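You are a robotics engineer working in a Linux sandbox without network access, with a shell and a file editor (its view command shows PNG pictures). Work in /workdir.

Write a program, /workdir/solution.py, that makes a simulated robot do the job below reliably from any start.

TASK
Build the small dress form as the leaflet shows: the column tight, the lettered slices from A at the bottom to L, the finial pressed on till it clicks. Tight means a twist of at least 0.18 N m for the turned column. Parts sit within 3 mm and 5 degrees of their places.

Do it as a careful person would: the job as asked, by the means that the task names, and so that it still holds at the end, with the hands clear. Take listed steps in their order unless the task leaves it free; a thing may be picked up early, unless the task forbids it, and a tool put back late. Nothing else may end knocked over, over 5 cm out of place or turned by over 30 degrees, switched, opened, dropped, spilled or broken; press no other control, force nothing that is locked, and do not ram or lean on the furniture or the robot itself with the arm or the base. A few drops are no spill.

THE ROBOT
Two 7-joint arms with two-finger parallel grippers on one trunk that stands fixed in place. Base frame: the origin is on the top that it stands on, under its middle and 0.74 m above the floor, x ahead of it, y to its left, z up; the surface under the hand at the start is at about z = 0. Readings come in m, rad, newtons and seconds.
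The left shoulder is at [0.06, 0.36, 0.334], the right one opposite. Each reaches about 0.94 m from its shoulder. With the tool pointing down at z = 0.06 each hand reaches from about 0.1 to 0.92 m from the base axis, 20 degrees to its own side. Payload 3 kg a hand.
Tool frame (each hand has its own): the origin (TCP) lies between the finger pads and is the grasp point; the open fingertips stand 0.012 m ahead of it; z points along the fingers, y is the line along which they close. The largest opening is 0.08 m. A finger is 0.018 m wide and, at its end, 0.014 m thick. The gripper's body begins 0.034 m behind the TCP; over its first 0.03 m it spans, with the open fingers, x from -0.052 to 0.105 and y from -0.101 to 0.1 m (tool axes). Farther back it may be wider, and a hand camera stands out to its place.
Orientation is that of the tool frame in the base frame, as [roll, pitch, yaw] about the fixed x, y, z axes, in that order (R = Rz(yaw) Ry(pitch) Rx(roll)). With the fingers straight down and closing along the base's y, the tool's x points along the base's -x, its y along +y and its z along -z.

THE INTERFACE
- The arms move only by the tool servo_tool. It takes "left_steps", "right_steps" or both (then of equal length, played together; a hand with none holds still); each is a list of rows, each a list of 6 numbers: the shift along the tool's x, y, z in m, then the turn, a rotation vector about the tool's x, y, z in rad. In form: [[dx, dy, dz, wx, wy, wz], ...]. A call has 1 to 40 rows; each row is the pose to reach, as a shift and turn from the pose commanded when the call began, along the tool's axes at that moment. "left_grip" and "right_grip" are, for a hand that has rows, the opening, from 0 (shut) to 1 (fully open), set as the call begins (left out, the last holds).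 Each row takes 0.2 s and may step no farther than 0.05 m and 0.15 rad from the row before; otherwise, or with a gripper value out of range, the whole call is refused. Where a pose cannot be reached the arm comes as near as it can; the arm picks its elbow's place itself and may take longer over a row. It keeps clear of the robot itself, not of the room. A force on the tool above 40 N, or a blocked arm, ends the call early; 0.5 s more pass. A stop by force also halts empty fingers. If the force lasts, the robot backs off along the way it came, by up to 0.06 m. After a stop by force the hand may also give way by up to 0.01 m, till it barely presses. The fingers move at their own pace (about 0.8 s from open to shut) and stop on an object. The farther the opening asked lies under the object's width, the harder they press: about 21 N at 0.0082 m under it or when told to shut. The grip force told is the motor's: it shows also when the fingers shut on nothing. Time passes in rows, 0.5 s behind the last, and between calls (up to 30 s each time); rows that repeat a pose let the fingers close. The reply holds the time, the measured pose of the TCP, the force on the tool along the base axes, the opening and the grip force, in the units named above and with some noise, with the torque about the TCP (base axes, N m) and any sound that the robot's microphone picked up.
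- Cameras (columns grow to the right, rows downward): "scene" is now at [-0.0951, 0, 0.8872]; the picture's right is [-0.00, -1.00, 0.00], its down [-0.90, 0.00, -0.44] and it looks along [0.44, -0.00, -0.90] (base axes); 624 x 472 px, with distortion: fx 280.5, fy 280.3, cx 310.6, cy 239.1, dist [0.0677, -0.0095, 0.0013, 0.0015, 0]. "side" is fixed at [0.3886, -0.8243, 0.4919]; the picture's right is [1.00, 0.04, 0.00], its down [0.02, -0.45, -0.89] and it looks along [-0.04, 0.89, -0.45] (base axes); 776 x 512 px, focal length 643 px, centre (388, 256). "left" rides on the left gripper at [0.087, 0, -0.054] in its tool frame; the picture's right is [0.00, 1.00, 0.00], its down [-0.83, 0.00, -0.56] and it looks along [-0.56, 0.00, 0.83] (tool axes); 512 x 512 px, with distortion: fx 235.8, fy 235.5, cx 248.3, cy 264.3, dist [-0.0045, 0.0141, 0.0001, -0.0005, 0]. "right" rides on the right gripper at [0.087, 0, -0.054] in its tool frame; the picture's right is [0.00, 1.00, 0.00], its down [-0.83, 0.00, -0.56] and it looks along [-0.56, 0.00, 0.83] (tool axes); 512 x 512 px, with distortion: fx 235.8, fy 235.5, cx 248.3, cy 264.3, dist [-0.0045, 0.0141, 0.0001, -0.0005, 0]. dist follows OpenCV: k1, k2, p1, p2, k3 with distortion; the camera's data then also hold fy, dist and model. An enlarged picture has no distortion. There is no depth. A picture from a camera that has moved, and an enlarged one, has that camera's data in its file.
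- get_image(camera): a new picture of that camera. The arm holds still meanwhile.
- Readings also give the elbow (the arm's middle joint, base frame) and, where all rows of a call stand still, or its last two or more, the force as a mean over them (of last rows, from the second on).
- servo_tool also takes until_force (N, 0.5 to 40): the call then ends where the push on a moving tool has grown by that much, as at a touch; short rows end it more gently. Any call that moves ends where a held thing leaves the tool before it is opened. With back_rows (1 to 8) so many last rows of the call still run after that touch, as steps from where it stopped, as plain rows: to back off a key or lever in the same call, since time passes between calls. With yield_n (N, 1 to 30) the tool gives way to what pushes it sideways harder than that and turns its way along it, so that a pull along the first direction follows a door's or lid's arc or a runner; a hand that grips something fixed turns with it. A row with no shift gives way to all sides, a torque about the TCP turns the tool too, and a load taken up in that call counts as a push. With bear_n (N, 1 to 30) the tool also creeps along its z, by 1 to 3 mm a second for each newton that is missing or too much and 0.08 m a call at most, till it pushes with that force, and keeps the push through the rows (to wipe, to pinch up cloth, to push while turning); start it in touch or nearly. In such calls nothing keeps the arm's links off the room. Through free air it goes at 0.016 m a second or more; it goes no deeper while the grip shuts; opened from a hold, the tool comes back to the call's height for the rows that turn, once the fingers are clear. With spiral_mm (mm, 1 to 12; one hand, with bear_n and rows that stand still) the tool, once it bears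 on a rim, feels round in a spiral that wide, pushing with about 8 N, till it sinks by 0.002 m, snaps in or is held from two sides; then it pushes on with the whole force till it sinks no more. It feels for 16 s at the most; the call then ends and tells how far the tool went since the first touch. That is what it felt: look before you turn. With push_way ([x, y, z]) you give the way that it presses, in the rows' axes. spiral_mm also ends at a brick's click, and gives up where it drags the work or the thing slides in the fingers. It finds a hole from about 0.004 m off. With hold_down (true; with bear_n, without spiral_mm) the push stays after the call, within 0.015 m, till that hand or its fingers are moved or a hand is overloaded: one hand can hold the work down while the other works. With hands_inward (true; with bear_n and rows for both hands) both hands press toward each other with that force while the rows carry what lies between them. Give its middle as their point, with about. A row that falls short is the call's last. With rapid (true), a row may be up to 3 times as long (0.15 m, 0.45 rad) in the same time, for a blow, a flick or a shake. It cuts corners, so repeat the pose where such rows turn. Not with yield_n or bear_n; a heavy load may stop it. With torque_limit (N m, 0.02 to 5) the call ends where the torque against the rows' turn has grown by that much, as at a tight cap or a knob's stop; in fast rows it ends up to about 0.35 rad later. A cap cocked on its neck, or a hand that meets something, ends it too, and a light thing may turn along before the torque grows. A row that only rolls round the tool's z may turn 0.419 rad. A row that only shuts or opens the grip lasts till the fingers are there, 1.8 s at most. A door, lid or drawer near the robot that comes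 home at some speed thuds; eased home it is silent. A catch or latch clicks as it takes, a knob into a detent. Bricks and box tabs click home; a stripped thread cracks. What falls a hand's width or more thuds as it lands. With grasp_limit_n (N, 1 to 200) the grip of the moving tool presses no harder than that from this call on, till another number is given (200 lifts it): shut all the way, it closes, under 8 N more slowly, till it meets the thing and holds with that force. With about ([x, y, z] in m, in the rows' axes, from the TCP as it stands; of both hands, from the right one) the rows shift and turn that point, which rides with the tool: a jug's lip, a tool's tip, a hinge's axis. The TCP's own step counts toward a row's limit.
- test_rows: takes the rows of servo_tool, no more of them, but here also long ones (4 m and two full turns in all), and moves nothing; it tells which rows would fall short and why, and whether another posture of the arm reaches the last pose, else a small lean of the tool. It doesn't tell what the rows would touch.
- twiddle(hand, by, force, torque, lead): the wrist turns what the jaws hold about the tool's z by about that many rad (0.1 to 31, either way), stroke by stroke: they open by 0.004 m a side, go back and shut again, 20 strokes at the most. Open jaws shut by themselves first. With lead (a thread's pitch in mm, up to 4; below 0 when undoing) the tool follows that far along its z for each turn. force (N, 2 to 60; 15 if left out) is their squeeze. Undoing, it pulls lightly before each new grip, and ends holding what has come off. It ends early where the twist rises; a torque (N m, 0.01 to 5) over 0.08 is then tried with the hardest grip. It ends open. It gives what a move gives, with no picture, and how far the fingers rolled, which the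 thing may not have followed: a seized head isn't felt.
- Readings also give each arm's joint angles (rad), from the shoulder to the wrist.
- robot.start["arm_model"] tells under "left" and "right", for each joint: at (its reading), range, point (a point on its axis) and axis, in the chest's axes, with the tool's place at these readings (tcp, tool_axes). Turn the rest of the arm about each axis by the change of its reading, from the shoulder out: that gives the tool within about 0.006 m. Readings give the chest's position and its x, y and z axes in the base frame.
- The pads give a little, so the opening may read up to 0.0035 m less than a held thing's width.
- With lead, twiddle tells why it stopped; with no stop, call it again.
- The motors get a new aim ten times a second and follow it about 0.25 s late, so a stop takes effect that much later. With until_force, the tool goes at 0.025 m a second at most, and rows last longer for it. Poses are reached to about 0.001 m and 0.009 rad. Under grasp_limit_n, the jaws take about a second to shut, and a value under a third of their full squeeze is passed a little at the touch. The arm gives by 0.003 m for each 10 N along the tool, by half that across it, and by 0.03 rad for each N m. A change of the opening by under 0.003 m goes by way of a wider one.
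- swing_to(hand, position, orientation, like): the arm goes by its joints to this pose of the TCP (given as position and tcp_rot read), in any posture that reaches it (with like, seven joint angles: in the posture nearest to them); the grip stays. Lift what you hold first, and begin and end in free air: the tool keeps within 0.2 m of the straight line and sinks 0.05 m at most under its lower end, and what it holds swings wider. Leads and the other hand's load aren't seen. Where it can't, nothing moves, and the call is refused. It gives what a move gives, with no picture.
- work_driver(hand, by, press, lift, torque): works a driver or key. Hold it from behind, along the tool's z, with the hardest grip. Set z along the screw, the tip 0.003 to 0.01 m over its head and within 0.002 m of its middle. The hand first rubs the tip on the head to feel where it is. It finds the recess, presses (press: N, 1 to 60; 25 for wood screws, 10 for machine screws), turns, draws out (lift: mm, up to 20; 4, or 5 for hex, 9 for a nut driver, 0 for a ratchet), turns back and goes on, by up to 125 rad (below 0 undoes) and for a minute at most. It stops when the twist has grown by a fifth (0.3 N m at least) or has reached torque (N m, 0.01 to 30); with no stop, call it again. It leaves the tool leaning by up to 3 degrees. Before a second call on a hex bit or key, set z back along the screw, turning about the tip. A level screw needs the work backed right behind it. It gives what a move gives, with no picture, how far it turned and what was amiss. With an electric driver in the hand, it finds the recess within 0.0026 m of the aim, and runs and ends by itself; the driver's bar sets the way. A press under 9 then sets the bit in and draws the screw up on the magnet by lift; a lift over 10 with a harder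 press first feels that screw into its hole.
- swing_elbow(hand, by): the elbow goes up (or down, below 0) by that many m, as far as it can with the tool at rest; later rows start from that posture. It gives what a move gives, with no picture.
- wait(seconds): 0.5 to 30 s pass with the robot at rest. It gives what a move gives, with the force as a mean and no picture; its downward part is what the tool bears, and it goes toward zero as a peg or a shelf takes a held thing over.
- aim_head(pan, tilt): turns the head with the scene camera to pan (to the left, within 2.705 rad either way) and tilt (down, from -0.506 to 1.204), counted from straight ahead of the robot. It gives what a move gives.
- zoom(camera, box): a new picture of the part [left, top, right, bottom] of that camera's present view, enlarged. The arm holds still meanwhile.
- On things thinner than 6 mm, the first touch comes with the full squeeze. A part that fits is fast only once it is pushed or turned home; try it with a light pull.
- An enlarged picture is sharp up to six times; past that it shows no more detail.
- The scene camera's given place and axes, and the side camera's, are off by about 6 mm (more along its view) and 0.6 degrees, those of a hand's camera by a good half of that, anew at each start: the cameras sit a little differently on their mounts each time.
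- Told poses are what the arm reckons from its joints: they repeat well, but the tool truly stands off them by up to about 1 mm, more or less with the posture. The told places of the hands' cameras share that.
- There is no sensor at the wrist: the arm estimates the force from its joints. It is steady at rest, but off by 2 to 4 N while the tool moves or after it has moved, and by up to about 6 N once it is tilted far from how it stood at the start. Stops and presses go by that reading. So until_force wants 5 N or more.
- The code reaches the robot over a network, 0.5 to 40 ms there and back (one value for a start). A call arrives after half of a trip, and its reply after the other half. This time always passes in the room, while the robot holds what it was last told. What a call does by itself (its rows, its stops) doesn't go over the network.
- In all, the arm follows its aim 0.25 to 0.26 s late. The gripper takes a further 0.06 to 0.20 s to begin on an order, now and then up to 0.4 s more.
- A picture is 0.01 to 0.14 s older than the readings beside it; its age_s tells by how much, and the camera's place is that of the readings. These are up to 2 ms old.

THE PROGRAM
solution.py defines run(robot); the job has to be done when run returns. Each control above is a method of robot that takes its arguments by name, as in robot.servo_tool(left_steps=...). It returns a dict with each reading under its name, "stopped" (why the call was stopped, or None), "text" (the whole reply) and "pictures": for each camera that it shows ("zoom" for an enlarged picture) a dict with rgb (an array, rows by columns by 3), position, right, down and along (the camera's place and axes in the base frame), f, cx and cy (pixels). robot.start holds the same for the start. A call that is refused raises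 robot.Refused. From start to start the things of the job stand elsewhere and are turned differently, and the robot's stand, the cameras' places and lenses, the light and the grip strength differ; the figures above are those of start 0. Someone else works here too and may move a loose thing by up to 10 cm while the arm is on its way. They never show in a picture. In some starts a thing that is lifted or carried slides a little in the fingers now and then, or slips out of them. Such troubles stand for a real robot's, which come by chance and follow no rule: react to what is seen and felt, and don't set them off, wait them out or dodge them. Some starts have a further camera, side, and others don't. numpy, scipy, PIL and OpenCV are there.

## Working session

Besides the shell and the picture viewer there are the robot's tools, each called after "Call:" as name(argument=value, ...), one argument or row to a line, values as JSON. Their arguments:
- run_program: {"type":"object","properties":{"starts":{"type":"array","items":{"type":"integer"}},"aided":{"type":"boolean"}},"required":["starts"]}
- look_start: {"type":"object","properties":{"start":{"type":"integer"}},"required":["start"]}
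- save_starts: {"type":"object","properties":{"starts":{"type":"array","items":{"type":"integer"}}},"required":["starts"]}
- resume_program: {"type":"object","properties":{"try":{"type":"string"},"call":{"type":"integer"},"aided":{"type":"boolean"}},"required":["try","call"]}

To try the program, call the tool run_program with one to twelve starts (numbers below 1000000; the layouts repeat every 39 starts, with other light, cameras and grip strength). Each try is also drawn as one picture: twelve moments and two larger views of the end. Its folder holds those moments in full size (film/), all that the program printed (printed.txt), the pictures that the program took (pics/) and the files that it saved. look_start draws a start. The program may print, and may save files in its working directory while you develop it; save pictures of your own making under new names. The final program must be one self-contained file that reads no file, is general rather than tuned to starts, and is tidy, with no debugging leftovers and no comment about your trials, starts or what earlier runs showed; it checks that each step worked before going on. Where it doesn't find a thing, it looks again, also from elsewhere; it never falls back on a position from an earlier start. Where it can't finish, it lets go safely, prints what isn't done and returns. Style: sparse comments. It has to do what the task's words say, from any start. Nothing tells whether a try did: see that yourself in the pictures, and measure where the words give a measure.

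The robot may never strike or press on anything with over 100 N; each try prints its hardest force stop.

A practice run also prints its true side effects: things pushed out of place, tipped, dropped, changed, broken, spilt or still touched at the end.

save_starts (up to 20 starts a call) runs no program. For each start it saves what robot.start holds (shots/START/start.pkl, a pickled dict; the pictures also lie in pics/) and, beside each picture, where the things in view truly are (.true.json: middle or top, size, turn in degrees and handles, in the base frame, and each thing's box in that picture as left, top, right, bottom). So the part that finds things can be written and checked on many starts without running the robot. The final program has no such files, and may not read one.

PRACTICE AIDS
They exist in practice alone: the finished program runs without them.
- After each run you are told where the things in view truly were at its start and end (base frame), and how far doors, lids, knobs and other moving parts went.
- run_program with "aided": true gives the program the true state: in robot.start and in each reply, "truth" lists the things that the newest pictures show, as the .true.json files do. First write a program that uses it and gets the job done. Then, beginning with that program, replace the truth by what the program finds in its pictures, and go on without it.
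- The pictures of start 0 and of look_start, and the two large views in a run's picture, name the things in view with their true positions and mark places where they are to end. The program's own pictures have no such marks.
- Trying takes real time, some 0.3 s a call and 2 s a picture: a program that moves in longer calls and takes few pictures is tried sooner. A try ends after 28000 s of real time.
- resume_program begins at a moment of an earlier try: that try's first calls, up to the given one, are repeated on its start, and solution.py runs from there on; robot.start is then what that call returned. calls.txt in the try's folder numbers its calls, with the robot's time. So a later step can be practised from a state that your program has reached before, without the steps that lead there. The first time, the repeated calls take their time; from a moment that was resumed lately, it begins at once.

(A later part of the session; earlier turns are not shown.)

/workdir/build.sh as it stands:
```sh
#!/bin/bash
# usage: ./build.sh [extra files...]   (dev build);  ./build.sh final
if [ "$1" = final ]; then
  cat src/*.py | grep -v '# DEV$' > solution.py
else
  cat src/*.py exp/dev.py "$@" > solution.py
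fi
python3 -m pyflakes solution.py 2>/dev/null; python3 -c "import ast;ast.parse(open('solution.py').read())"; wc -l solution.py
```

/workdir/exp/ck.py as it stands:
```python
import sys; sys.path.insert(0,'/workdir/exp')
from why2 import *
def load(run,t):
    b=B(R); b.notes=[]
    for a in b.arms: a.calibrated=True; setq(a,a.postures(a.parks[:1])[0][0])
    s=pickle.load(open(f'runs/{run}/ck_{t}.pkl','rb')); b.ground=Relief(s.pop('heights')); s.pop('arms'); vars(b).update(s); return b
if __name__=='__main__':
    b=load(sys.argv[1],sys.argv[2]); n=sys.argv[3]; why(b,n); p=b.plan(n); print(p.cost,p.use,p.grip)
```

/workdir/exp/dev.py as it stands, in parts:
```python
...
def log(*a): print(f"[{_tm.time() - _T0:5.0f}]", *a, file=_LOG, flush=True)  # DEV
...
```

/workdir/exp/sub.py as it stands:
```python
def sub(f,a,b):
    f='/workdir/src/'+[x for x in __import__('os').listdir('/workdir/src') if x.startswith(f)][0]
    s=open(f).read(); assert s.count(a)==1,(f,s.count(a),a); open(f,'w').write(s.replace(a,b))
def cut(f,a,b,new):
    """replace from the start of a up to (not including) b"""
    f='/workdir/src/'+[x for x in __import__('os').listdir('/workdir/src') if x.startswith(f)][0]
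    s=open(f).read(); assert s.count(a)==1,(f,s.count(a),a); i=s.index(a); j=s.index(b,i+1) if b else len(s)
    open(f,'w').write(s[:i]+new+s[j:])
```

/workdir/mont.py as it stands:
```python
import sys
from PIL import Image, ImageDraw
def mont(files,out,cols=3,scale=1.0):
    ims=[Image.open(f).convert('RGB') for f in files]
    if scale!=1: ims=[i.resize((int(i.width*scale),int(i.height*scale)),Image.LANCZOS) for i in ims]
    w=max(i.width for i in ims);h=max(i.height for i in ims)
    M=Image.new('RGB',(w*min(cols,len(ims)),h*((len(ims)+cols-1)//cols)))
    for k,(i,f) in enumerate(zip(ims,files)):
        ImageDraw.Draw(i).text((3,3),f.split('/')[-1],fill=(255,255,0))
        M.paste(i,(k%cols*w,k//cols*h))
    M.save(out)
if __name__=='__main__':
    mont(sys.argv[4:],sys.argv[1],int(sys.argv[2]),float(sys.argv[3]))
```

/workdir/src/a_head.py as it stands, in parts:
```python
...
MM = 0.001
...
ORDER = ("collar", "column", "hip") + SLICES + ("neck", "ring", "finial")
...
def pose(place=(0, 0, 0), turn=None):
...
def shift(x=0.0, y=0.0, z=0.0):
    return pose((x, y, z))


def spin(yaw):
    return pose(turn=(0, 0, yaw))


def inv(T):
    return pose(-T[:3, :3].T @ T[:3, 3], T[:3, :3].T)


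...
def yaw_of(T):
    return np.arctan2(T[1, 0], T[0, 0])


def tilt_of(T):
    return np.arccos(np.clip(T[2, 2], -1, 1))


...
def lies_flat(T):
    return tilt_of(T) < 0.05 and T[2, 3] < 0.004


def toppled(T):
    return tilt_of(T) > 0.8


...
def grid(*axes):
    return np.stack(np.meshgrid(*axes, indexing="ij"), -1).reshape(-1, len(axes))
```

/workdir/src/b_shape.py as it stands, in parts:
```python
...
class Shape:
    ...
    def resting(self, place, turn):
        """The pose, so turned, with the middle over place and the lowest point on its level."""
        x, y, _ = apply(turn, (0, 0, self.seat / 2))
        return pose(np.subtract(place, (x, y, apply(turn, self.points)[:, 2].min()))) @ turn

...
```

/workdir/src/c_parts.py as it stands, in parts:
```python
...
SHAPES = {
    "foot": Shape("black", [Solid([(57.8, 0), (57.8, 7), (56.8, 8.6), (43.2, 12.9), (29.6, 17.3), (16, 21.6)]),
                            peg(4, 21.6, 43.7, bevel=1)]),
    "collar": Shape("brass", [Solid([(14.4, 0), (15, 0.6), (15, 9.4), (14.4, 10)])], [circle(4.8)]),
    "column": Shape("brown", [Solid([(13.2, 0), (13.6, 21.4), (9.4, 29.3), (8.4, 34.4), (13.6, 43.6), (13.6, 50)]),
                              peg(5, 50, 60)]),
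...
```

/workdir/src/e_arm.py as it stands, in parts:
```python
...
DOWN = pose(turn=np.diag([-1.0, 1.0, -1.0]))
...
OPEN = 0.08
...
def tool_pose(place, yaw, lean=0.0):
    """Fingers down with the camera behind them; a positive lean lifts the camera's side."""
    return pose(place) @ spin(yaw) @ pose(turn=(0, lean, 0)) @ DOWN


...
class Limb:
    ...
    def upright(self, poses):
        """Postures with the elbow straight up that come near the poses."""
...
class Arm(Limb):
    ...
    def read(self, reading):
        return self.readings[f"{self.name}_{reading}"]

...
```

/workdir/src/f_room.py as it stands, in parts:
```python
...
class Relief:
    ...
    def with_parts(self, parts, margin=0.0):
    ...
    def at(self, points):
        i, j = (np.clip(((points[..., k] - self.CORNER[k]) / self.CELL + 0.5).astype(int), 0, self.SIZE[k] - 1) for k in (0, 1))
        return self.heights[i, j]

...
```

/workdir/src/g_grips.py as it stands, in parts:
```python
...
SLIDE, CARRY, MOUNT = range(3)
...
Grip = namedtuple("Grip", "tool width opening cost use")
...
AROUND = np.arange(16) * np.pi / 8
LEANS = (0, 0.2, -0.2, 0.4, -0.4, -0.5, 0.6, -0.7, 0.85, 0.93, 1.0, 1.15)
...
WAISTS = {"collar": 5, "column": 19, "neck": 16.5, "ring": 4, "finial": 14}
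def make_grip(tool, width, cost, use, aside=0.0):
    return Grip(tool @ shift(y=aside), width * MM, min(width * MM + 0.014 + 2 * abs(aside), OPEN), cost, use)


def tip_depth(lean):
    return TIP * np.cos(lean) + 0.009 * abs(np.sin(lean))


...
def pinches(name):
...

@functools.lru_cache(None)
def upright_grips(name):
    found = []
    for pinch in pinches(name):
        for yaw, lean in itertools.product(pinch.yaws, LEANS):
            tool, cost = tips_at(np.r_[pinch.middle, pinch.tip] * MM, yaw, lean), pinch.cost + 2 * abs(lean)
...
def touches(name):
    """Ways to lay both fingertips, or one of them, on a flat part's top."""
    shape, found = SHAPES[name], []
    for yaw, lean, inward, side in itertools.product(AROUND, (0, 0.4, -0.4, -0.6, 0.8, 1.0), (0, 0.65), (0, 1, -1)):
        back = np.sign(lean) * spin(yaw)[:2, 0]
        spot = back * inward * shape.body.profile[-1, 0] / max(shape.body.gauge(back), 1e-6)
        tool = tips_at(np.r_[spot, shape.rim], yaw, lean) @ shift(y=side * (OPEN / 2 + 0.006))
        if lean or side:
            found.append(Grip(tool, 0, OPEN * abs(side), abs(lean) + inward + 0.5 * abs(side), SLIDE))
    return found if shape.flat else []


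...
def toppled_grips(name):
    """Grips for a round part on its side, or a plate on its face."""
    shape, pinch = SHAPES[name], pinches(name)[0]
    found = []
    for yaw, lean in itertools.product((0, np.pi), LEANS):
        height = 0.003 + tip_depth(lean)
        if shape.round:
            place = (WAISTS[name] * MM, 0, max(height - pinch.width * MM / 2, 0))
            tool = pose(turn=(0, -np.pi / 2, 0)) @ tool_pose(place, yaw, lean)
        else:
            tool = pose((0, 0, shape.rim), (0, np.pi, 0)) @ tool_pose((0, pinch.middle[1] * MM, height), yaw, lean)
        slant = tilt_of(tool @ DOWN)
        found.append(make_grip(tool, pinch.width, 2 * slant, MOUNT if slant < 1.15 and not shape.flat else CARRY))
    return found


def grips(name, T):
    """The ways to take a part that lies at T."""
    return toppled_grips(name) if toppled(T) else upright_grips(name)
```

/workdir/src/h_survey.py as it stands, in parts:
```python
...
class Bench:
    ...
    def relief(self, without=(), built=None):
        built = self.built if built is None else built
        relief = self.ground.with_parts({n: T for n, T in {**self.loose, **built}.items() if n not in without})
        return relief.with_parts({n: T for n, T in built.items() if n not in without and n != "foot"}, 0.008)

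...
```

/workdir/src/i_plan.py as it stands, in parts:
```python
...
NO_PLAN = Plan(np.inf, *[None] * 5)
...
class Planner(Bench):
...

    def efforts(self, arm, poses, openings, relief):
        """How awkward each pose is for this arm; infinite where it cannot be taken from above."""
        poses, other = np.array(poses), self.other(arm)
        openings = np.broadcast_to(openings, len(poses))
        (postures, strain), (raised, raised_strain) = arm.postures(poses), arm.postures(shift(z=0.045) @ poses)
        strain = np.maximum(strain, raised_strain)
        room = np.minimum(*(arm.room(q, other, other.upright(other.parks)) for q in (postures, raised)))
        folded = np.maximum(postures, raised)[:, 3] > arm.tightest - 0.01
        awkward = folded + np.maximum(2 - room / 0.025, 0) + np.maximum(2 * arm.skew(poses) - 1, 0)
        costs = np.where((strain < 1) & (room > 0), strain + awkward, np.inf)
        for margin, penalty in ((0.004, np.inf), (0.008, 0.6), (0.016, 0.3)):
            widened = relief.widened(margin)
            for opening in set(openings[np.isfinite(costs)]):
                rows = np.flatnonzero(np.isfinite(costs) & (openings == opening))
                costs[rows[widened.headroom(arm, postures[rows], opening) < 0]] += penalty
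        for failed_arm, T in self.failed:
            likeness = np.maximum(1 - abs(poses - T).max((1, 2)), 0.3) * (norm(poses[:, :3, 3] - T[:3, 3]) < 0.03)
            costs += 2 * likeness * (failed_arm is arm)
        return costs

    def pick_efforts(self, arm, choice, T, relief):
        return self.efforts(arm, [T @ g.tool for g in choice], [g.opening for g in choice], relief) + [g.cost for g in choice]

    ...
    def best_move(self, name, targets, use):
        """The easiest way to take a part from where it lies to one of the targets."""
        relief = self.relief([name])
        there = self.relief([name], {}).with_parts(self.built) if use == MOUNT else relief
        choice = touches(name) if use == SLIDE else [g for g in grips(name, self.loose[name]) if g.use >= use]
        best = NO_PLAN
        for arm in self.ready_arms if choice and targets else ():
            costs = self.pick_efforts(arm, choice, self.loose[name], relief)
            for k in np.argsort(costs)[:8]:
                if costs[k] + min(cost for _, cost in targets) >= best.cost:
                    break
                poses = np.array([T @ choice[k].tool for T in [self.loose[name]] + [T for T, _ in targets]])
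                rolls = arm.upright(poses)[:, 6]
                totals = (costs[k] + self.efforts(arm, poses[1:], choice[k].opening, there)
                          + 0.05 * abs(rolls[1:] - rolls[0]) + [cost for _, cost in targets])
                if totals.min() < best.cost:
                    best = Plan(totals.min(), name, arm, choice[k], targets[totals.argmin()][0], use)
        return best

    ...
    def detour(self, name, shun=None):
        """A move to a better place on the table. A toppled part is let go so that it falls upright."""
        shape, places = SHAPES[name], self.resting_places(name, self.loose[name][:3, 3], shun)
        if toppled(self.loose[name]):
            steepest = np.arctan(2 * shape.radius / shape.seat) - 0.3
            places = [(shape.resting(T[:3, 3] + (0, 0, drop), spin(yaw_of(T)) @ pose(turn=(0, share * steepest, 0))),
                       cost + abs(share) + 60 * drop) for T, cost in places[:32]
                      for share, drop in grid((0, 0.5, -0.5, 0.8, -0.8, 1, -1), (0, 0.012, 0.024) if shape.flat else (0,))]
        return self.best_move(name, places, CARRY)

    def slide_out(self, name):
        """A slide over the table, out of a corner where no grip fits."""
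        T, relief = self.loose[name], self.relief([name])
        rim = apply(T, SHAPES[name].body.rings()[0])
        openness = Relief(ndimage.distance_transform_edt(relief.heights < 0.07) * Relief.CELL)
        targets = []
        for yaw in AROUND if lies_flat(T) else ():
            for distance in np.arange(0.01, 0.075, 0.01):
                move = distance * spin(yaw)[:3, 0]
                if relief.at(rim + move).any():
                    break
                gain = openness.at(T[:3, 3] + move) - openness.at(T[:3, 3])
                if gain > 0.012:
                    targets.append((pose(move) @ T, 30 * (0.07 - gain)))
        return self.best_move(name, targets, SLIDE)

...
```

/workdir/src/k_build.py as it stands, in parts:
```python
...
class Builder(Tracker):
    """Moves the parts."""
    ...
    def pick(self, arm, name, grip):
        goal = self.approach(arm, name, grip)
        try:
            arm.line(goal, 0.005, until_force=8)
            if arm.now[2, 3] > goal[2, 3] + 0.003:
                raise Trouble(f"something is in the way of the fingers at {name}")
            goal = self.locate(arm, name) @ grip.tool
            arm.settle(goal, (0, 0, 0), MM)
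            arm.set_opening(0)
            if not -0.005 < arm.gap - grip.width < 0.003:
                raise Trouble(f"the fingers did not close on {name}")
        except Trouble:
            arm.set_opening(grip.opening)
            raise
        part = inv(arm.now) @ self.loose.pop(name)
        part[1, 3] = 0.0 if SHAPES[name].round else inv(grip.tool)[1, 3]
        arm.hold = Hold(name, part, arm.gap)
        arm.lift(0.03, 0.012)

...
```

```bash
cd /workdir && python3 - <<'E'
exec(open('/workdir/exp/sub.py').read())
sub('g','''@functools.lru_cache(None)
def touches(name):
    """Ways to lay both fingertips, or one of them, on a flat part's top."""
    shape, found = SHAPES[name], []
''','''def face_down(shape):
    return pose((0, 0, shape.rim), (0, np.pi, 0))


@functools.lru_cache(None)
def touches(name, overturned):
    """Ways to lay both fingertips, or one of them, on a flat part's upper face."""
    shape, found = SHAPES[name], []
''')
sub('g','''            found.append(Grip(tool, 0, OPEN * abs(side), abs(lean) + inward + 0.5 * abs(side), SLIDE))
    return found if shape.flat else []
''','''            found.append(Grip(face_down(shape) @ tool if overturned else tool, 0, OPEN * abs(side),
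                              abs(lean) + inward + 0.5 * abs(side), SLIDE))
    return found
''')
cut('g','''    shape, pinch = SHAPES[name], pinches(name)[0]
''','''def grips(name, T):''','''    shape, pinch = SHAPES[name], pinches(name)[0]
    on_side, found = pose(turn=(0, -np.pi / 2, 0)), []
    for yaw, lean in itertools.product((0, np.pi), LEANS):
        height = 0.003 + tip_depth(lean)
        if shape.round:
            height = max(height - pinch.width * MM / 2, 0)
            tool = on_side @ tool_pose((WAISTS[name] * MM, 0, height), yaw, lean)
            by_the_ends = on_side @ tool_pose((shape.height / 2, 0, height), yaw + np.pi / 2, lean)
            found.append(make_grip(by_the_ends, shape.height / MM, 5 + abs(lean), CARRY))
        else:
            tool = face_down(shape) @ tool_pose((0, pinch.middle[1] * MM, height), yaw, lean)
        slant = tilt_of(tool @ DOWN)
        found.append(make_grip(tool, pinch.width, 2 * slant, MOUNT if slant < 1.15 and not shape.flat else CARRY))
    return found


''')
sub('i','''        relief = self.relief([name])
        there = self.relief([name], {}).with_parts(self.built) if use == MOUNT else relief
        choice = touches(name) if use == SLIDE else [g for g in grips(name, self.loose[name]) if g.use >= use]
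        best = NO_PLAN
        for arm in self.ready_arms if choice and targets else ():
            costs = self.pick_efforts(arm, choice, self.loose[name], relief)
''','''        start, relief = self.loose[name], self.surroundings(name)
        there = self.relief([name], {}).with_parts(self.built) if use == MOUNT else relief
        choice = touches(name, toppled(start)) if use == SLIDE else [g for g in grips(name, start) if g.use >= use]
        best = NO_PLAN
        for arm in self.ready_arms if choice and targets else ():
            costs = self.pick_efforts(arm, choice, start, relief)
''')
sub('i','''for T in [self.loose[name]] + [T for T, _ in targets]])''','''for T in [start] + [T for T, _ in targets]])''')
sub('i','''    def efforts(self, arm''','''    def surroundings(self, name):
        """The relief without this part. The foot's slope is not in the way of a part that lies on it."""
        T = self.loose[name]
        sunk = 0 if lies_flat(T) or toppled(T) else 0.01
        return self.relief([name], {**self.built, "foot": shift(z=-sunk) @ self.built["foot"]})

    def efforts(self, arm''')
sub('i','''            places = [(shape.resting(T[:3, 3] + (0, 0, drop), spin(yaw_of(T)) @ pose(turn=(0, share * steepest, 0))),
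                       cost + abs(share) + 60 * drop) for T, cost in places[:32]
                      for share, drop in grid((0, 0.5, -0.5, 0.8, -0.8, 1, -1), (0, 0.012, 0.024) if shape.flat else (0,))]
''','''            ways = [(share * steepest, drop, abs(share) + 60 * drop)
                    for share, drop in grid((0, 0.5, -0.5, 0.8, -0.8, 1, -1), (0, 0.012, 0.024) if shape.flat else (0,))]
            ways += [(np.pi / 2, 0, 6)] * shape.round
            places = [(shape.resting(T[:3, 3] + (0, 0, drop), spin(yaw_of(T)) @ pose(turn=(0, tilt, 0))), cost + extra)
                      for T, cost in places[:32] for tilt, drop, extra in ways]
''')
sub('i','''A toppled part is let go so that it falls upright."""''','''A toppled part is, if it can be, let go so that it falls upright."""''')
sub('i','''        T, relief = self.loose[name], self.relief([name])
        rim''','''        T, relief = self.loose[name], self.surroundings(name)
        rim''')
sub('i','''        for yaw in AROUND if lies_flat(T) else ():''','''        for yaw in AROUND if SHAPES[name].flat and abs(T[2, 2]) > 0.92 else ():''')
sub('i','''                if relief.at(rim + move).any():''','''                if (relief.at(rim + move) > relief.at(rim)).any():''')
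sub('k','''        part[1, 3] = 0.0 if SHAPES[name].round else inv(grip.tool)[1, 3]''','''        part[1, 3] = 0.0 if SHAPES[name].round and abs(part[1, 2]) < 0.7 else inv(grip.tool)[1, 3]''')
E
./build.sh; time OMP_NUM_THREADS=1 python3 exp/land.py 0 120; OMP_NUM_THREADS=1 python3 exp/ck.py 022_start55 78.8 collar | tail -5| cut -c1-200
```

```text
2023 solution.py
104 of 120
75 L8 L r0.045 a-1.6 tilt 0.40 z0.010
0 L0 ring r0.057 a0.3 tilt 0.54 z0.008
2 L5 ring r0.060 a-0.6 tilt 0.47 z0.006
26 L5 ring r0.053 a0.5 tilt 0.43 z0.009
73 L2 ring r0.060 a1.9 tilt 0.45 z0.004
80 L17 ring r0.032 a0.3 tilt 0.31 z0.016
29 L11 finial over r0.081 a-2.6 tilt 1.57 z0.008
66 L12 finial over r0.099 a0.5 tilt 1.57 z0.009
71 L6 finial over r0.083 a-1.0 tilt 1.57 z0.008
72 L0 finial over r0.125 a0.1 tilt 1.57 z0.009
93 L18 finial over r0.084 a-3.1 tilt 1.57 z0.009
3 L8 neck over r0.073 a-2.9 tilt 1.57 z0.014
17 L11 neck over r0.130 a-0.5 tilt 1.57 z0.014
67 L13 neck over r0.073 a2.2 tilt 1.57 z0.014
83 L6 neck over r0.090 a-2.9 tilt 1.57 z0.014
91 L13 neck over r0.121 a-0.5 tilt 1.57 z0.014
left w30 z0.024 lean 0.36 yaw 2.76 s 0.07 0.01 room 0.194 keepout -0.157 at [-0.032  0.102 -0.13 ] op 0.044 all -0.004 floor -0.004 at [-0.003  0.022  0.012] [ 0.301 -0.1    0.012]
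0.7043327651510437 2 Grip(tool=array([[ 1.   , -0.   ,  0.   ,  0.   ],
       [-0.   , -1.   ,  0.   ,  0.   ],
       [ 0.   ,  0.   , -1.   ,  0.014],
       [ 0.   ,  0.   ,  0.   ,  1.   ]]), width=0.03, opening=0.044, cost=0, use=2)
real	1m6.723s
user	2m5.020s
sys	0m3.182s
```

```bash
cd /workdir && cat > tmp/upto.py <<'E'
Builder.todo = lambda self: [n for n in ORDER[:3] if n not in self.built or n in self.unfastened]
E
./mkresume.py 022_start55 76.1 tmp/upto.py
```

```text
2049 solution.py
checkpoint 76.1 call ['70', '76.1', 's', 'servo_tool']
```

Call:
resume_program(
  try="022_start55",
  call=70,
)

```text
start 55: the program ran to its end; ended at 253 s after 148 calls; force stops 0; side effects: none; picture: runs/023_start55/film.png
truly, at the start (base frame, m): form foot middle [0.348, -0.1, 0.022], turned -88.0 degrees; column collar middle [0.201, -0.08, 0.005], turned -177.0 degrees; hip plate middle [0.478, -0.16, 0.011], turned -104.0 degrees; form slice middle [0.373, 0.029, 0.01], turned -34.0 degrees; form slice middle [0.282, -0.497, 0.01], turned 121.0 degrees; form slice middle [0.171, 0.111, 0.01], turned 161.0 degrees; form slice middle [0.389, -0.222, 0.01], turned -95.0 degrees; form slice middle [0.439, 0.141, 0.01], turned -76.0 degrees; form slice middle [0.547, -0.433, 0.01], turned 93.0 degrees; form slice middle [0.467, 0.005, 0.01], turned -80.0 degrees; form slice middle [0.268, -0.258, 0.01], turned 127.0 degrees; form slice middle [0.336, 0.16, 0.01], turned -4.0 degrees; form slice middle [0.339, -0.362, 0.01], turned -98.0 degrees; form slice middle [0.148, -0.015, 0.01], turned -17.0 degrees; form slice middle [0.417, -0.327, 0.011], turned -57.0 degrees; form neck middle [0.612, 0.139, 0.019], turned -19.0 degrees
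truly, at the end (base frame, m): form foot middle [0.348, -0.099, 0.022], turned -88.0 degrees; column collar middle [0.348, -0.099, 0.027], turned -117.0 degrees; hip plate middle [0.478, -0.16, 0.011], turned -104.0 degrees; form slice middle [0.316, 0.071, 0.01], turned -45.0 degrees; form slice middle [0.282, -0.497, 0.01], turned 121.0 degrees; form slice middle [0.171, 0.111, 0.01], turned 161.0 degrees; form slice middle [0.389, -0.222, 0.01], turned -95.0 degrees; form slice middle [0.439, 0.141, 0.01], turned -76.0 degrees; form slice middle [0.547, -0.433, 0.01], turned 93.0 degrees; form slice middle [0.467, 0.005, 0.01], turned -80.0 degrees; form slice middle [0.268, -0.258, 0.01], turned 127.0 degrees; form slice middle [0.336, 0.16, 0.01], turned -4.0 degrees; form slice middle [0.339, -0.362, 0.01], turned -98.0 degrees; form slice middle [0.148, -0.015, 0.01], turned -17.0 degrees; form slice middle [0.417, -0.327, 0.011], turned -57.0 degrees; form neck middle [0.612, 0.139, 0.019], turned -19.0 degrees
T: collar has moved or fallen
T: collar has moved or fallen
T: collar has moved or fallen
T: collar has moved or fallen
T: collar lies otherwise than thought
T: column has moved or fallen
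T: column does not go onto foot
T: column cannot be put down
T: column cannot be put down
T: column cannot be put down
T: column cannot be put down
T: column cannot be put down
T: column cannot be put down
T: column cannot be put down
T: column cannot be put down
T: column cannot be put down
column cannot be put down
todo ['column', 'hip']
real 449 cpu 26
```

```bash
cd /workdir && cat > full.sh <<'E'
#!/bin/bash
sed 's/ M \[.*\]//; s/^\[ *[0-9]*\] *//; s/servo //; s/stopped in row.*force on the tool changed.*/FORCE/; s/,//g' runs/$1/log.txt | cut -c1-${W:-135}
E
chmod +x full.sh; ./full.sh 023_start55 | grep -v "^STEP\|^missing" | grep -E "measure|PLAN|TROUBLE|LEFT|FORCE|stopped" | uniq | head -70; ls runs/023_start55/m*.jpg | wc -l; python3 mont.py tmp/m.png 6 0.5 $(ls runs/023_start55/m*.jpg | head -30)
```

```text
measure 1 collar 0.54 [305.9 -78.0 4.2] yaw 0.0 up [0.0 -0.0 1.0] moved [-0.7 0.5 4.2 0.1 0.3 -0.0] 
measure 2 collar 0.69 [302.2 -77.6 -12.9] yaw -0.0 up [0.152 0.094 0.984] moved [2.3 0.9 -17.3 -93.9 -146.7 -7.1] 
PLAN collar left 3.9 grip 1.0 lean 0.36 use 2 [349.0 -99.5 20.4] yaw 135.0 up [0.0 0.0 1.0]
measure 3 collar 0.28 [317.3 -77.8 0.3] yaw 0.6 up [0.036 0.076 0.996] moved [15.2 -0.3 0.5 16.9 -116.9 0.9] 
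TROUBLE Lost collar has moved or fallen
measure 4 collar 0.23 [321.7 -93.4 30.4] yaw 0.0 up [0.0 -0.0 1.0] moved [-27.3 6.1 -1.0 0.1 0.2 -0.0] 
measure 5 collar 0.29 [316.3 -133.2 -17.4] yaw 67.6 up [0.225 0.579 0.784] moved [-14.1 -33.7 -59.9 -563.9 319.9 1052.1] 
measure 6 collar 0.58 [345.5 -100.8 47.2] yaw 180.0 up [1.0 0.01 -0.014] moved [-0.8 -1.2 1.5 -10.0 13.5 0.1] 
PLAN collar right 4.7 grip 1.1 lean 1.01 use 1 [267.6 23.0 9.9] yaw 45.0 up [0.487 0.487 0.725]
measure 7 collar 0.17 [345.9 -111.6 46.6] yaw 0.6 up [1.0 0.014 0.028] moved [0.6 -10.9 0.4 -4.4 -41.4 -0.1] 
TROUBLE Lost collar has moved or fallen
measure 8 collar 0.55 [305.7 -78.1 4.4] yaw -0.0 up [0.0 0.0 1.0] moved [-0.1 0.4 4.4 -0.0 0.3 0.0] 
measure 9 collar 0.69 [302.5 -75.6 -13.8] yaw -90.0 up [0.054 -0.174 0.983] moved [3.7 3.0 -17.8 327.2 -56.7 -1527.2] 
PLAN collar left 2.3 grip 0.4 lean 0.09 use 2 [349.0 -99.5 20.4] yaw -90.0 up [0.0 0.0 1.0]
measure 10 collar 0.36 [317.3 -83.7 -0.5] yaw -90.2 up [-0.126 -0.232 0.964] moved [8.4 14.9 -0.4 179.9 61.3 -6.0] 
TROUBLE Lost collar has moved or fallen
measure 11 collar 0.23 [351.2 -100.2 32.8] yaw 0.0 up [0.0 -0.0 1.0] moved [2.2 -0.7 1.4 0.4 0.3 -0.0] 
measure 12 collar 0.39 [349.0 -99.1 49.8] yaw 0.0 up [0.215 -0.017 0.976] moved [-2.8 0.4 14.0 16.6 -83.1 0.7] 
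measure 13 collar 0.49 [324.1 -102.6 47.1] yaw 157.5 up [-0.87 0.492 0.021] moved [-0.7 -3.1 -19.9 -2626.8 -3.8 27.8] 
measure 14 collar 0.38 [304.0 -80.3 1.4] yaw -0.0 up [-0.001 0.001 1.0] moved [-0.6 0.7 1.4 -0.7 -0.9 -0.0] 
measure 15 collar 0.63 [298.2 -95.4 -31.0] yaw 0.1 up [0.213 0.242 0.947] moved [5.7 -14.4 -35.2 -243.9 -77.6 -7.1] 
PLAN collar right 2.7 grip 0.8 lean 0.71 use 2 [349.0 -99.5 20.4] yaw 22.5 up [0.0 0.0 1.0]
measure 16 collar 0.11 [298.4 -83.2 4.5] yaw 2.3 up [0.058 0.22 0.974] moved [0.2 11.7 3.3 19.1 -158.5 1.1] 
TROUBLE Lost collar has moved or fallen
measure 17 collar 0.54 [305.8 -77.7 4.5] yaw -0.0 up [0.0 -0.0 1.0] moved [-0.1 0.7 4.5 0.4 0.1 -0.0] 
measure 18 collar 0.69 [302.7 -75.7 -13.2] yaw -157.6 up [0.055 -0.175 0.983] moved [3.5 2.7 -17.1 379.1 172.0 -2695.3] 
PLAN collar left 2.9 grip 0.4 lean 0.09 use 2 [349.0 -99.5 20.4] yaw -157.5 up [0.0 0.0 1.0]
measure 19 collar 0.67 [306.3 -77.2 11.3] yaw -159.0 up [-0.18 0.075 0.981] moved [-2.9 1.0 9.5 321.1 128.2 -21.4] 
TROUBLE Trouble collar lies otherwise than thought
PLAN collar right 2.0 grip 0.4 lean 0.01 use 2 [349.0 -99.5 20.4] yaw -90.0 up [0.0 0.0 1.0]
measure 20 collar 0.71 [307.5 -78.2 10.8] yaw -158.8 up [-0.213 0.103 0.972] moved [-0.7 1.2 -0.9 38.0 22.0 -0.4] 
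measure 21 collar 0.76 [307.1 -78.1 11.1] yaw -158.8 up [-0.213 0.099 0.972] moved [0.3 -0.1 0.5 -3.7 0.6 0.0] 
measure 22 foot 0.77 [348.4 -100.7 0.2] yaw -0.0 up [-0.005 0.001 1.0] moved [-0.6 -1.2 1.4 -1.4 -5.1 -0.0] 
measure 23 collar 0.71 [370.0 -78.3 65.7] yaw -90.2 up [-0.008 0.004 1.0] moved [-0.3 -0.2 0.1 2.0 -3.4 0.0] 
170.5 r [348.2 -100.8 36.8] yaw 0.78 gap 28.5 F [0.3 -0.3 -0.5] FORCE
LEFT collar 0.3 of 22.1 rise 1.4 [-0.3 -0.3 0.3 -1.9 0.3 1.7]
measure 24 collar 0.67 [348.3 -100.7 22.4] yaw -90.0 up [-0.004 -0.003 1.0] moved [-0.0 -0.1 0.3 3.9 3.5 -0.0] 
PLAN column right 1.9 grip 1.9 lean 0.93 use 2 [348.4 -100.7 30.4] yaw 45.0 up [0.0 0.0 1.0]
measure 25 column 0.93 [140.4 -241.8 -0.3] yaw 55.5 up [-0.002 -0.001 1.0] moved [0.2 0.6 0.3 -0.6 -1.9 -0.0] 
measure 26 column 0.89 [140.5 -241.9 0.2] yaw 55.5 up [-0.003 -0.001 1.0] moved [-0.0 -0.2 0.5 -2.3 -2.4 -0.0] 
183.7 r swing [372.9 -65.8 123.8] yaw 0.80 gap 0.0 F [1.2 0.5 -2.2] stopped (right hand): the held thing left the tool; the commanded p
TROUBLE Lost column has moved or fallen
measure 27 column 0.14 [222.5 -110.9 -0.2] yaw -0.0 up [-0.0 -0.0 1.0] moved [14.0 26.3 -0.2 0.3 -0.0 0.0] 
measure 28 column 0.29 [204.2 -142.4 -3.5] yaw 0.0 up [0.31 -0.006 0.951] moved [5.2 -5.2 -6.1 6.3 14.9 -0.0] 
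measure 29 column 0.6 [208.1 -159.6 11.2] yaw -90.0 up [0.056 0.998 -0.007] moved [2.4 -22.4 24.6 -1515.2 5.4 -5.7] 
PLAN column right 3.0 grip 1.4 lean 0.86 use 2 [348.4 -100.7 30.4] yaw -135.0 up [0.0 0.0 1.0]
measure 30 column 0.65 [208.5 -159.2 14.2] yaw 86.8 up [0.056 0.998 0.007] moved [-0.7 -0.4 0.5 0.9 -14.1 0.0] 
measure 31 column 0.59 [208.5 -159.4 13.8] yaw 86.8 up [0.055 0.998 0.025] moved [0.4 0.1 -0.2 -1.8 -17.5 -0.0] 
measure 32 foot 0.67 [348.4 -100.6 0.2] yaw -0.0 up [0.004 0.002 1.0] moved [-0.0 0.1 1.4 -2.0 4.5 0.0] 
measure 33 column 0.68 [346.8 -102.0 75.2] yaw -135.0 up [0.024 0.001 1.0] moved [1.6 -0.4 -0.1 -16.5 -15.6 -0.1] 
measure 34 column 0.7 [348.3 -100.7 75.2] yaw -134.9 up [-0.064 -0.07 0.995] moved [-0.4 -0.2 -0.1 -4.6 96.7 0.5] 
208.7 r [352.3 -96.9 63.5] yaw -2.37 gap 25.8 F [-0.6 1.1 -0.3] FORCE
LEFT column 12.4 of 12.1 rise 1.4 [0.3 0.1 12.4 -3.9 -4.5 -0.1]
measure 35 foot 0.66 [348.5 -100.6 0.1] yaw -0.0 up [0.005 0.002 1.0] moved [0.2 -0.1 1.3 -1.8 4.5 0.0] 
measure 36 column 0.66 [348.7 -100.3 76.9] yaw -135.0 up [-0.007 -0.003 1.0] moved [-0.4 0.3 -0.2 -0.0 3.6 0.0] 
213.5 r [352.3 -97.4 63.2] yaw -2.37 gap 25.8 F [0.7 -0.6 -0.5] FORCE
LEFT column 12.1 of 12.1 rise 1.3 [0.2 0.5 12.1 -4.7 0.1 -0.7]
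measure 37 foot 0.64 [348.4 -100.7 0.2] yaw -0.0 up [0.005 0.003 1.0] moved [-0.1 -0.0 1.4 -2.7 5.0 0.0] 
measure 38 column 0.71 [348.3 -100.8 76.9] yaw -135.0 up [0.001 -0.004 1.0] moved [0.2 -0.3 -0.2 1.1 1.7 -0.0] 
219.0 r [352.2 -96.9 63.2] yaw -2.38 gap 25.8 F [-0.8 -0.7 -0.8] FORCE
LEFT column 11.8 of 12.1 rise 1.4 [0.2 -0.0 11.8 2.4 -3.3 -0.6]
221.7 r [354.4 -96.7 63.9] yaw -2.38 gap 25.8 F [1.2 0.5 -2.7] FORCE
LEFT column 12.5 of 12.1 rise 1.4 [-1.5 1.4 12.5 2.4 -3.3 -0.6]
224.5 r [350.5 -96.7 62.6] yaw -2.38 gap 25.8 F [0.7 0.2 -1.8] FORCE
LEFT column 11.2 of 12.1 rise 1.4 [1.2 -1.4 11.2 2.4 -3.3 -0.6]
227.3 r [352.4 -94.6 64.0] yaw -2.38 gap 25.8 F [1.4 1.1 -1.4] FORCE
LEFT column 12.6 of 12.1 rise 1.4 [-1.6 -1.5 12.6 2.4 -3.3 -0.6]
230.9 r [352.1 -98.1 62.6] yaw -2.37 gap 25.8 F [-0.6 -0.1 -1.1] FORCE
LEFT column 11.2 of 12.1 rise 1.4 [1.1 0.8 11.2 2.4 -3.3 1.4]
TROUBLE Trouble column does not go onto foot
38
```

View /workdir/tmp/m.png

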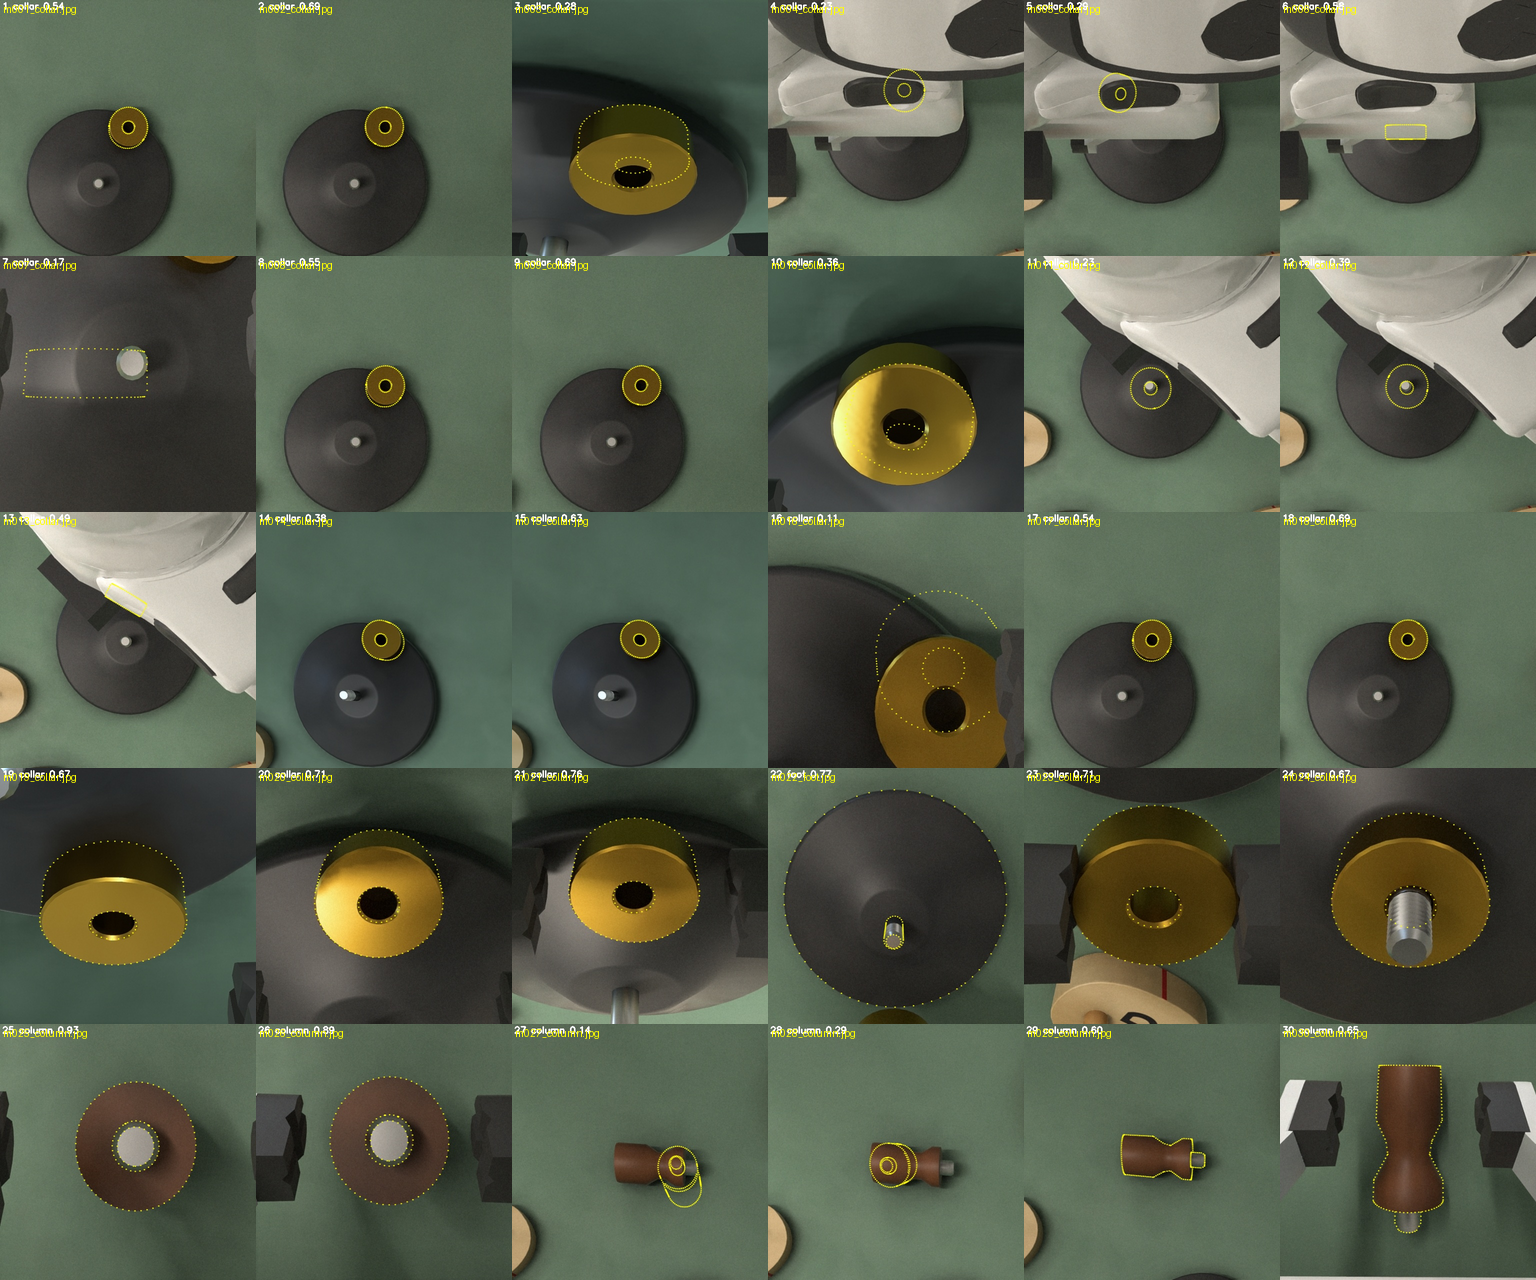

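```bash
cd /workdir && ls runs/023_start55/film; python3 mont.py tmp/m.png 4 0.75 runs/023_start55/m03[1-8]*.jpg; ./full.sh 023_start55 | awk '/measure 31/{f=1} f' | head -24
```

```text
00_0s.png
01_17s.png
02_36s.png
03_60s.png
04_76s.png
05_87s.png
06_111s.png
07_132s.png
08_157s.png
09_185s.png
10_218s.png
11_253s.png
measure 31 column 0.59 [208.5 -159.4 13.8] yaw 86.8 up [0.055 0.998 0.025] moved [0.4 0.1 -0.2 -1.8 -17.5 -0.0] 
196.4 r [209.7 -140.4 18.5] yaw 1.51 gap 25.8 F [1.4 1.5 -1.4]
197.5 r [209.6 -139.8 49.4] yaw 1.51 gap 25.8 F [1.7 0.0 -0.7]
198.3 r [209.4 -140.6 69.5] yaw 1.51 gap 25.8 F [1.1 1.0 -1.1]
refused [351.4 -97.7 114.5] yaw 44.8 up [-0.459 -0.458 -0.761] [ 0.75  0.33 -0.01  2.23 -0.03  1.28 -3.16] [0.05 0.05 0.05 0.05 0.05 0.
205.4 r [352.1 -96.8 113.7] yaw -2.36 gap 25.8 F [0.7 -0.6 -2.2]
206.2 r [351.2 -98.1 94.4] yaw -2.36 gap 25.8 F [-1.0 0.9 -2.2]
measure 32 foot 0.67 [348.4 -100.6 0.2] yaw -0.0 up [0.004 0.002 1.0] moved [-0.0 0.1 1.4 -2.0 4.5 0.0] 
measure 33 column 0.68 [346.8 -102.0 75.2] yaw -135.0 up [0.024 0.001 1.0] moved [1.6 -0.4 -0.1 -16.5 -15.6 -0.1] 
measure 34 column 0.7 [348.3 -100.7 75.2] yaw -134.9 up [-0.064 -0.07 0.995] moved [-0.4 -0.2 -0.1 -4.6 96.7 0.5] 
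207.5 r [352.1 -96.9 65.9] yaw -2.37 gap 25.8 F [1.8 0.9 -1.4]
208.7 r [352.3 -96.9 63.5] yaw -2.37 gap 25.8 F [-0.6 1.1 -0.3] FORCE
LEFT column 12.4 of 12.1 rise 1.4 [0.3 0.1 12.4 -3.9 -4.5 -0.1]
209.4 r [352.5 -95.8 66.4] yaw -2.37 gap 25.8 F [1.3 1.7 -1.4]
210.2 r [353.0 -96.0 76.4] yaw -2.37 gap 25.8 F [0.3 -0.5 -3.2]
211.1 r swing [352.1 -96.5 96.4] yaw -2.38 gap 25.8 F [0.2 0.7 -2.2]
measure 35 foot 0.66 [348.5 -100.6 0.1] yaw -0.0 up [0.005 0.002 1.0] moved [0.2 -0.1 1.3 -1.8 4.5 0.0] 
measure 36 column 0.66 [348.7 -100.3 76.9] yaw -135.0 up [-0.007 -0.003 1.0] moved [-0.4 0.3 -0.2 -0.0 3.6 0.0] 
212.2 r [352.1 -97.3 65.8] yaw -2.37 gap 25.8 F [1.7 0.8 -1.8]
213.5 r [352.3 -97.4 63.2] yaw -2.37 gap 25.8 F [0.7 -0.6 -0.5] FORCE
LEFT column 12.1 of 12.1 rise 1.3 [0.2 0.5 12.1 -4.7 0.1 -0.7]
214.2 r [351.8 -97.5 67.2] yaw -2.37 gap 25.8 F [0.8 1.2 -2.7]
215.0 r [352.1 -97.2 77.3] yaw -2.37 gap 25.8 F [-0.1 -0.2 0.1]
215.8 r swing [352.3 -97.1 96.5] yaw -2.37 gap 25.8 F [1.4 -0.3 -1.8]
```

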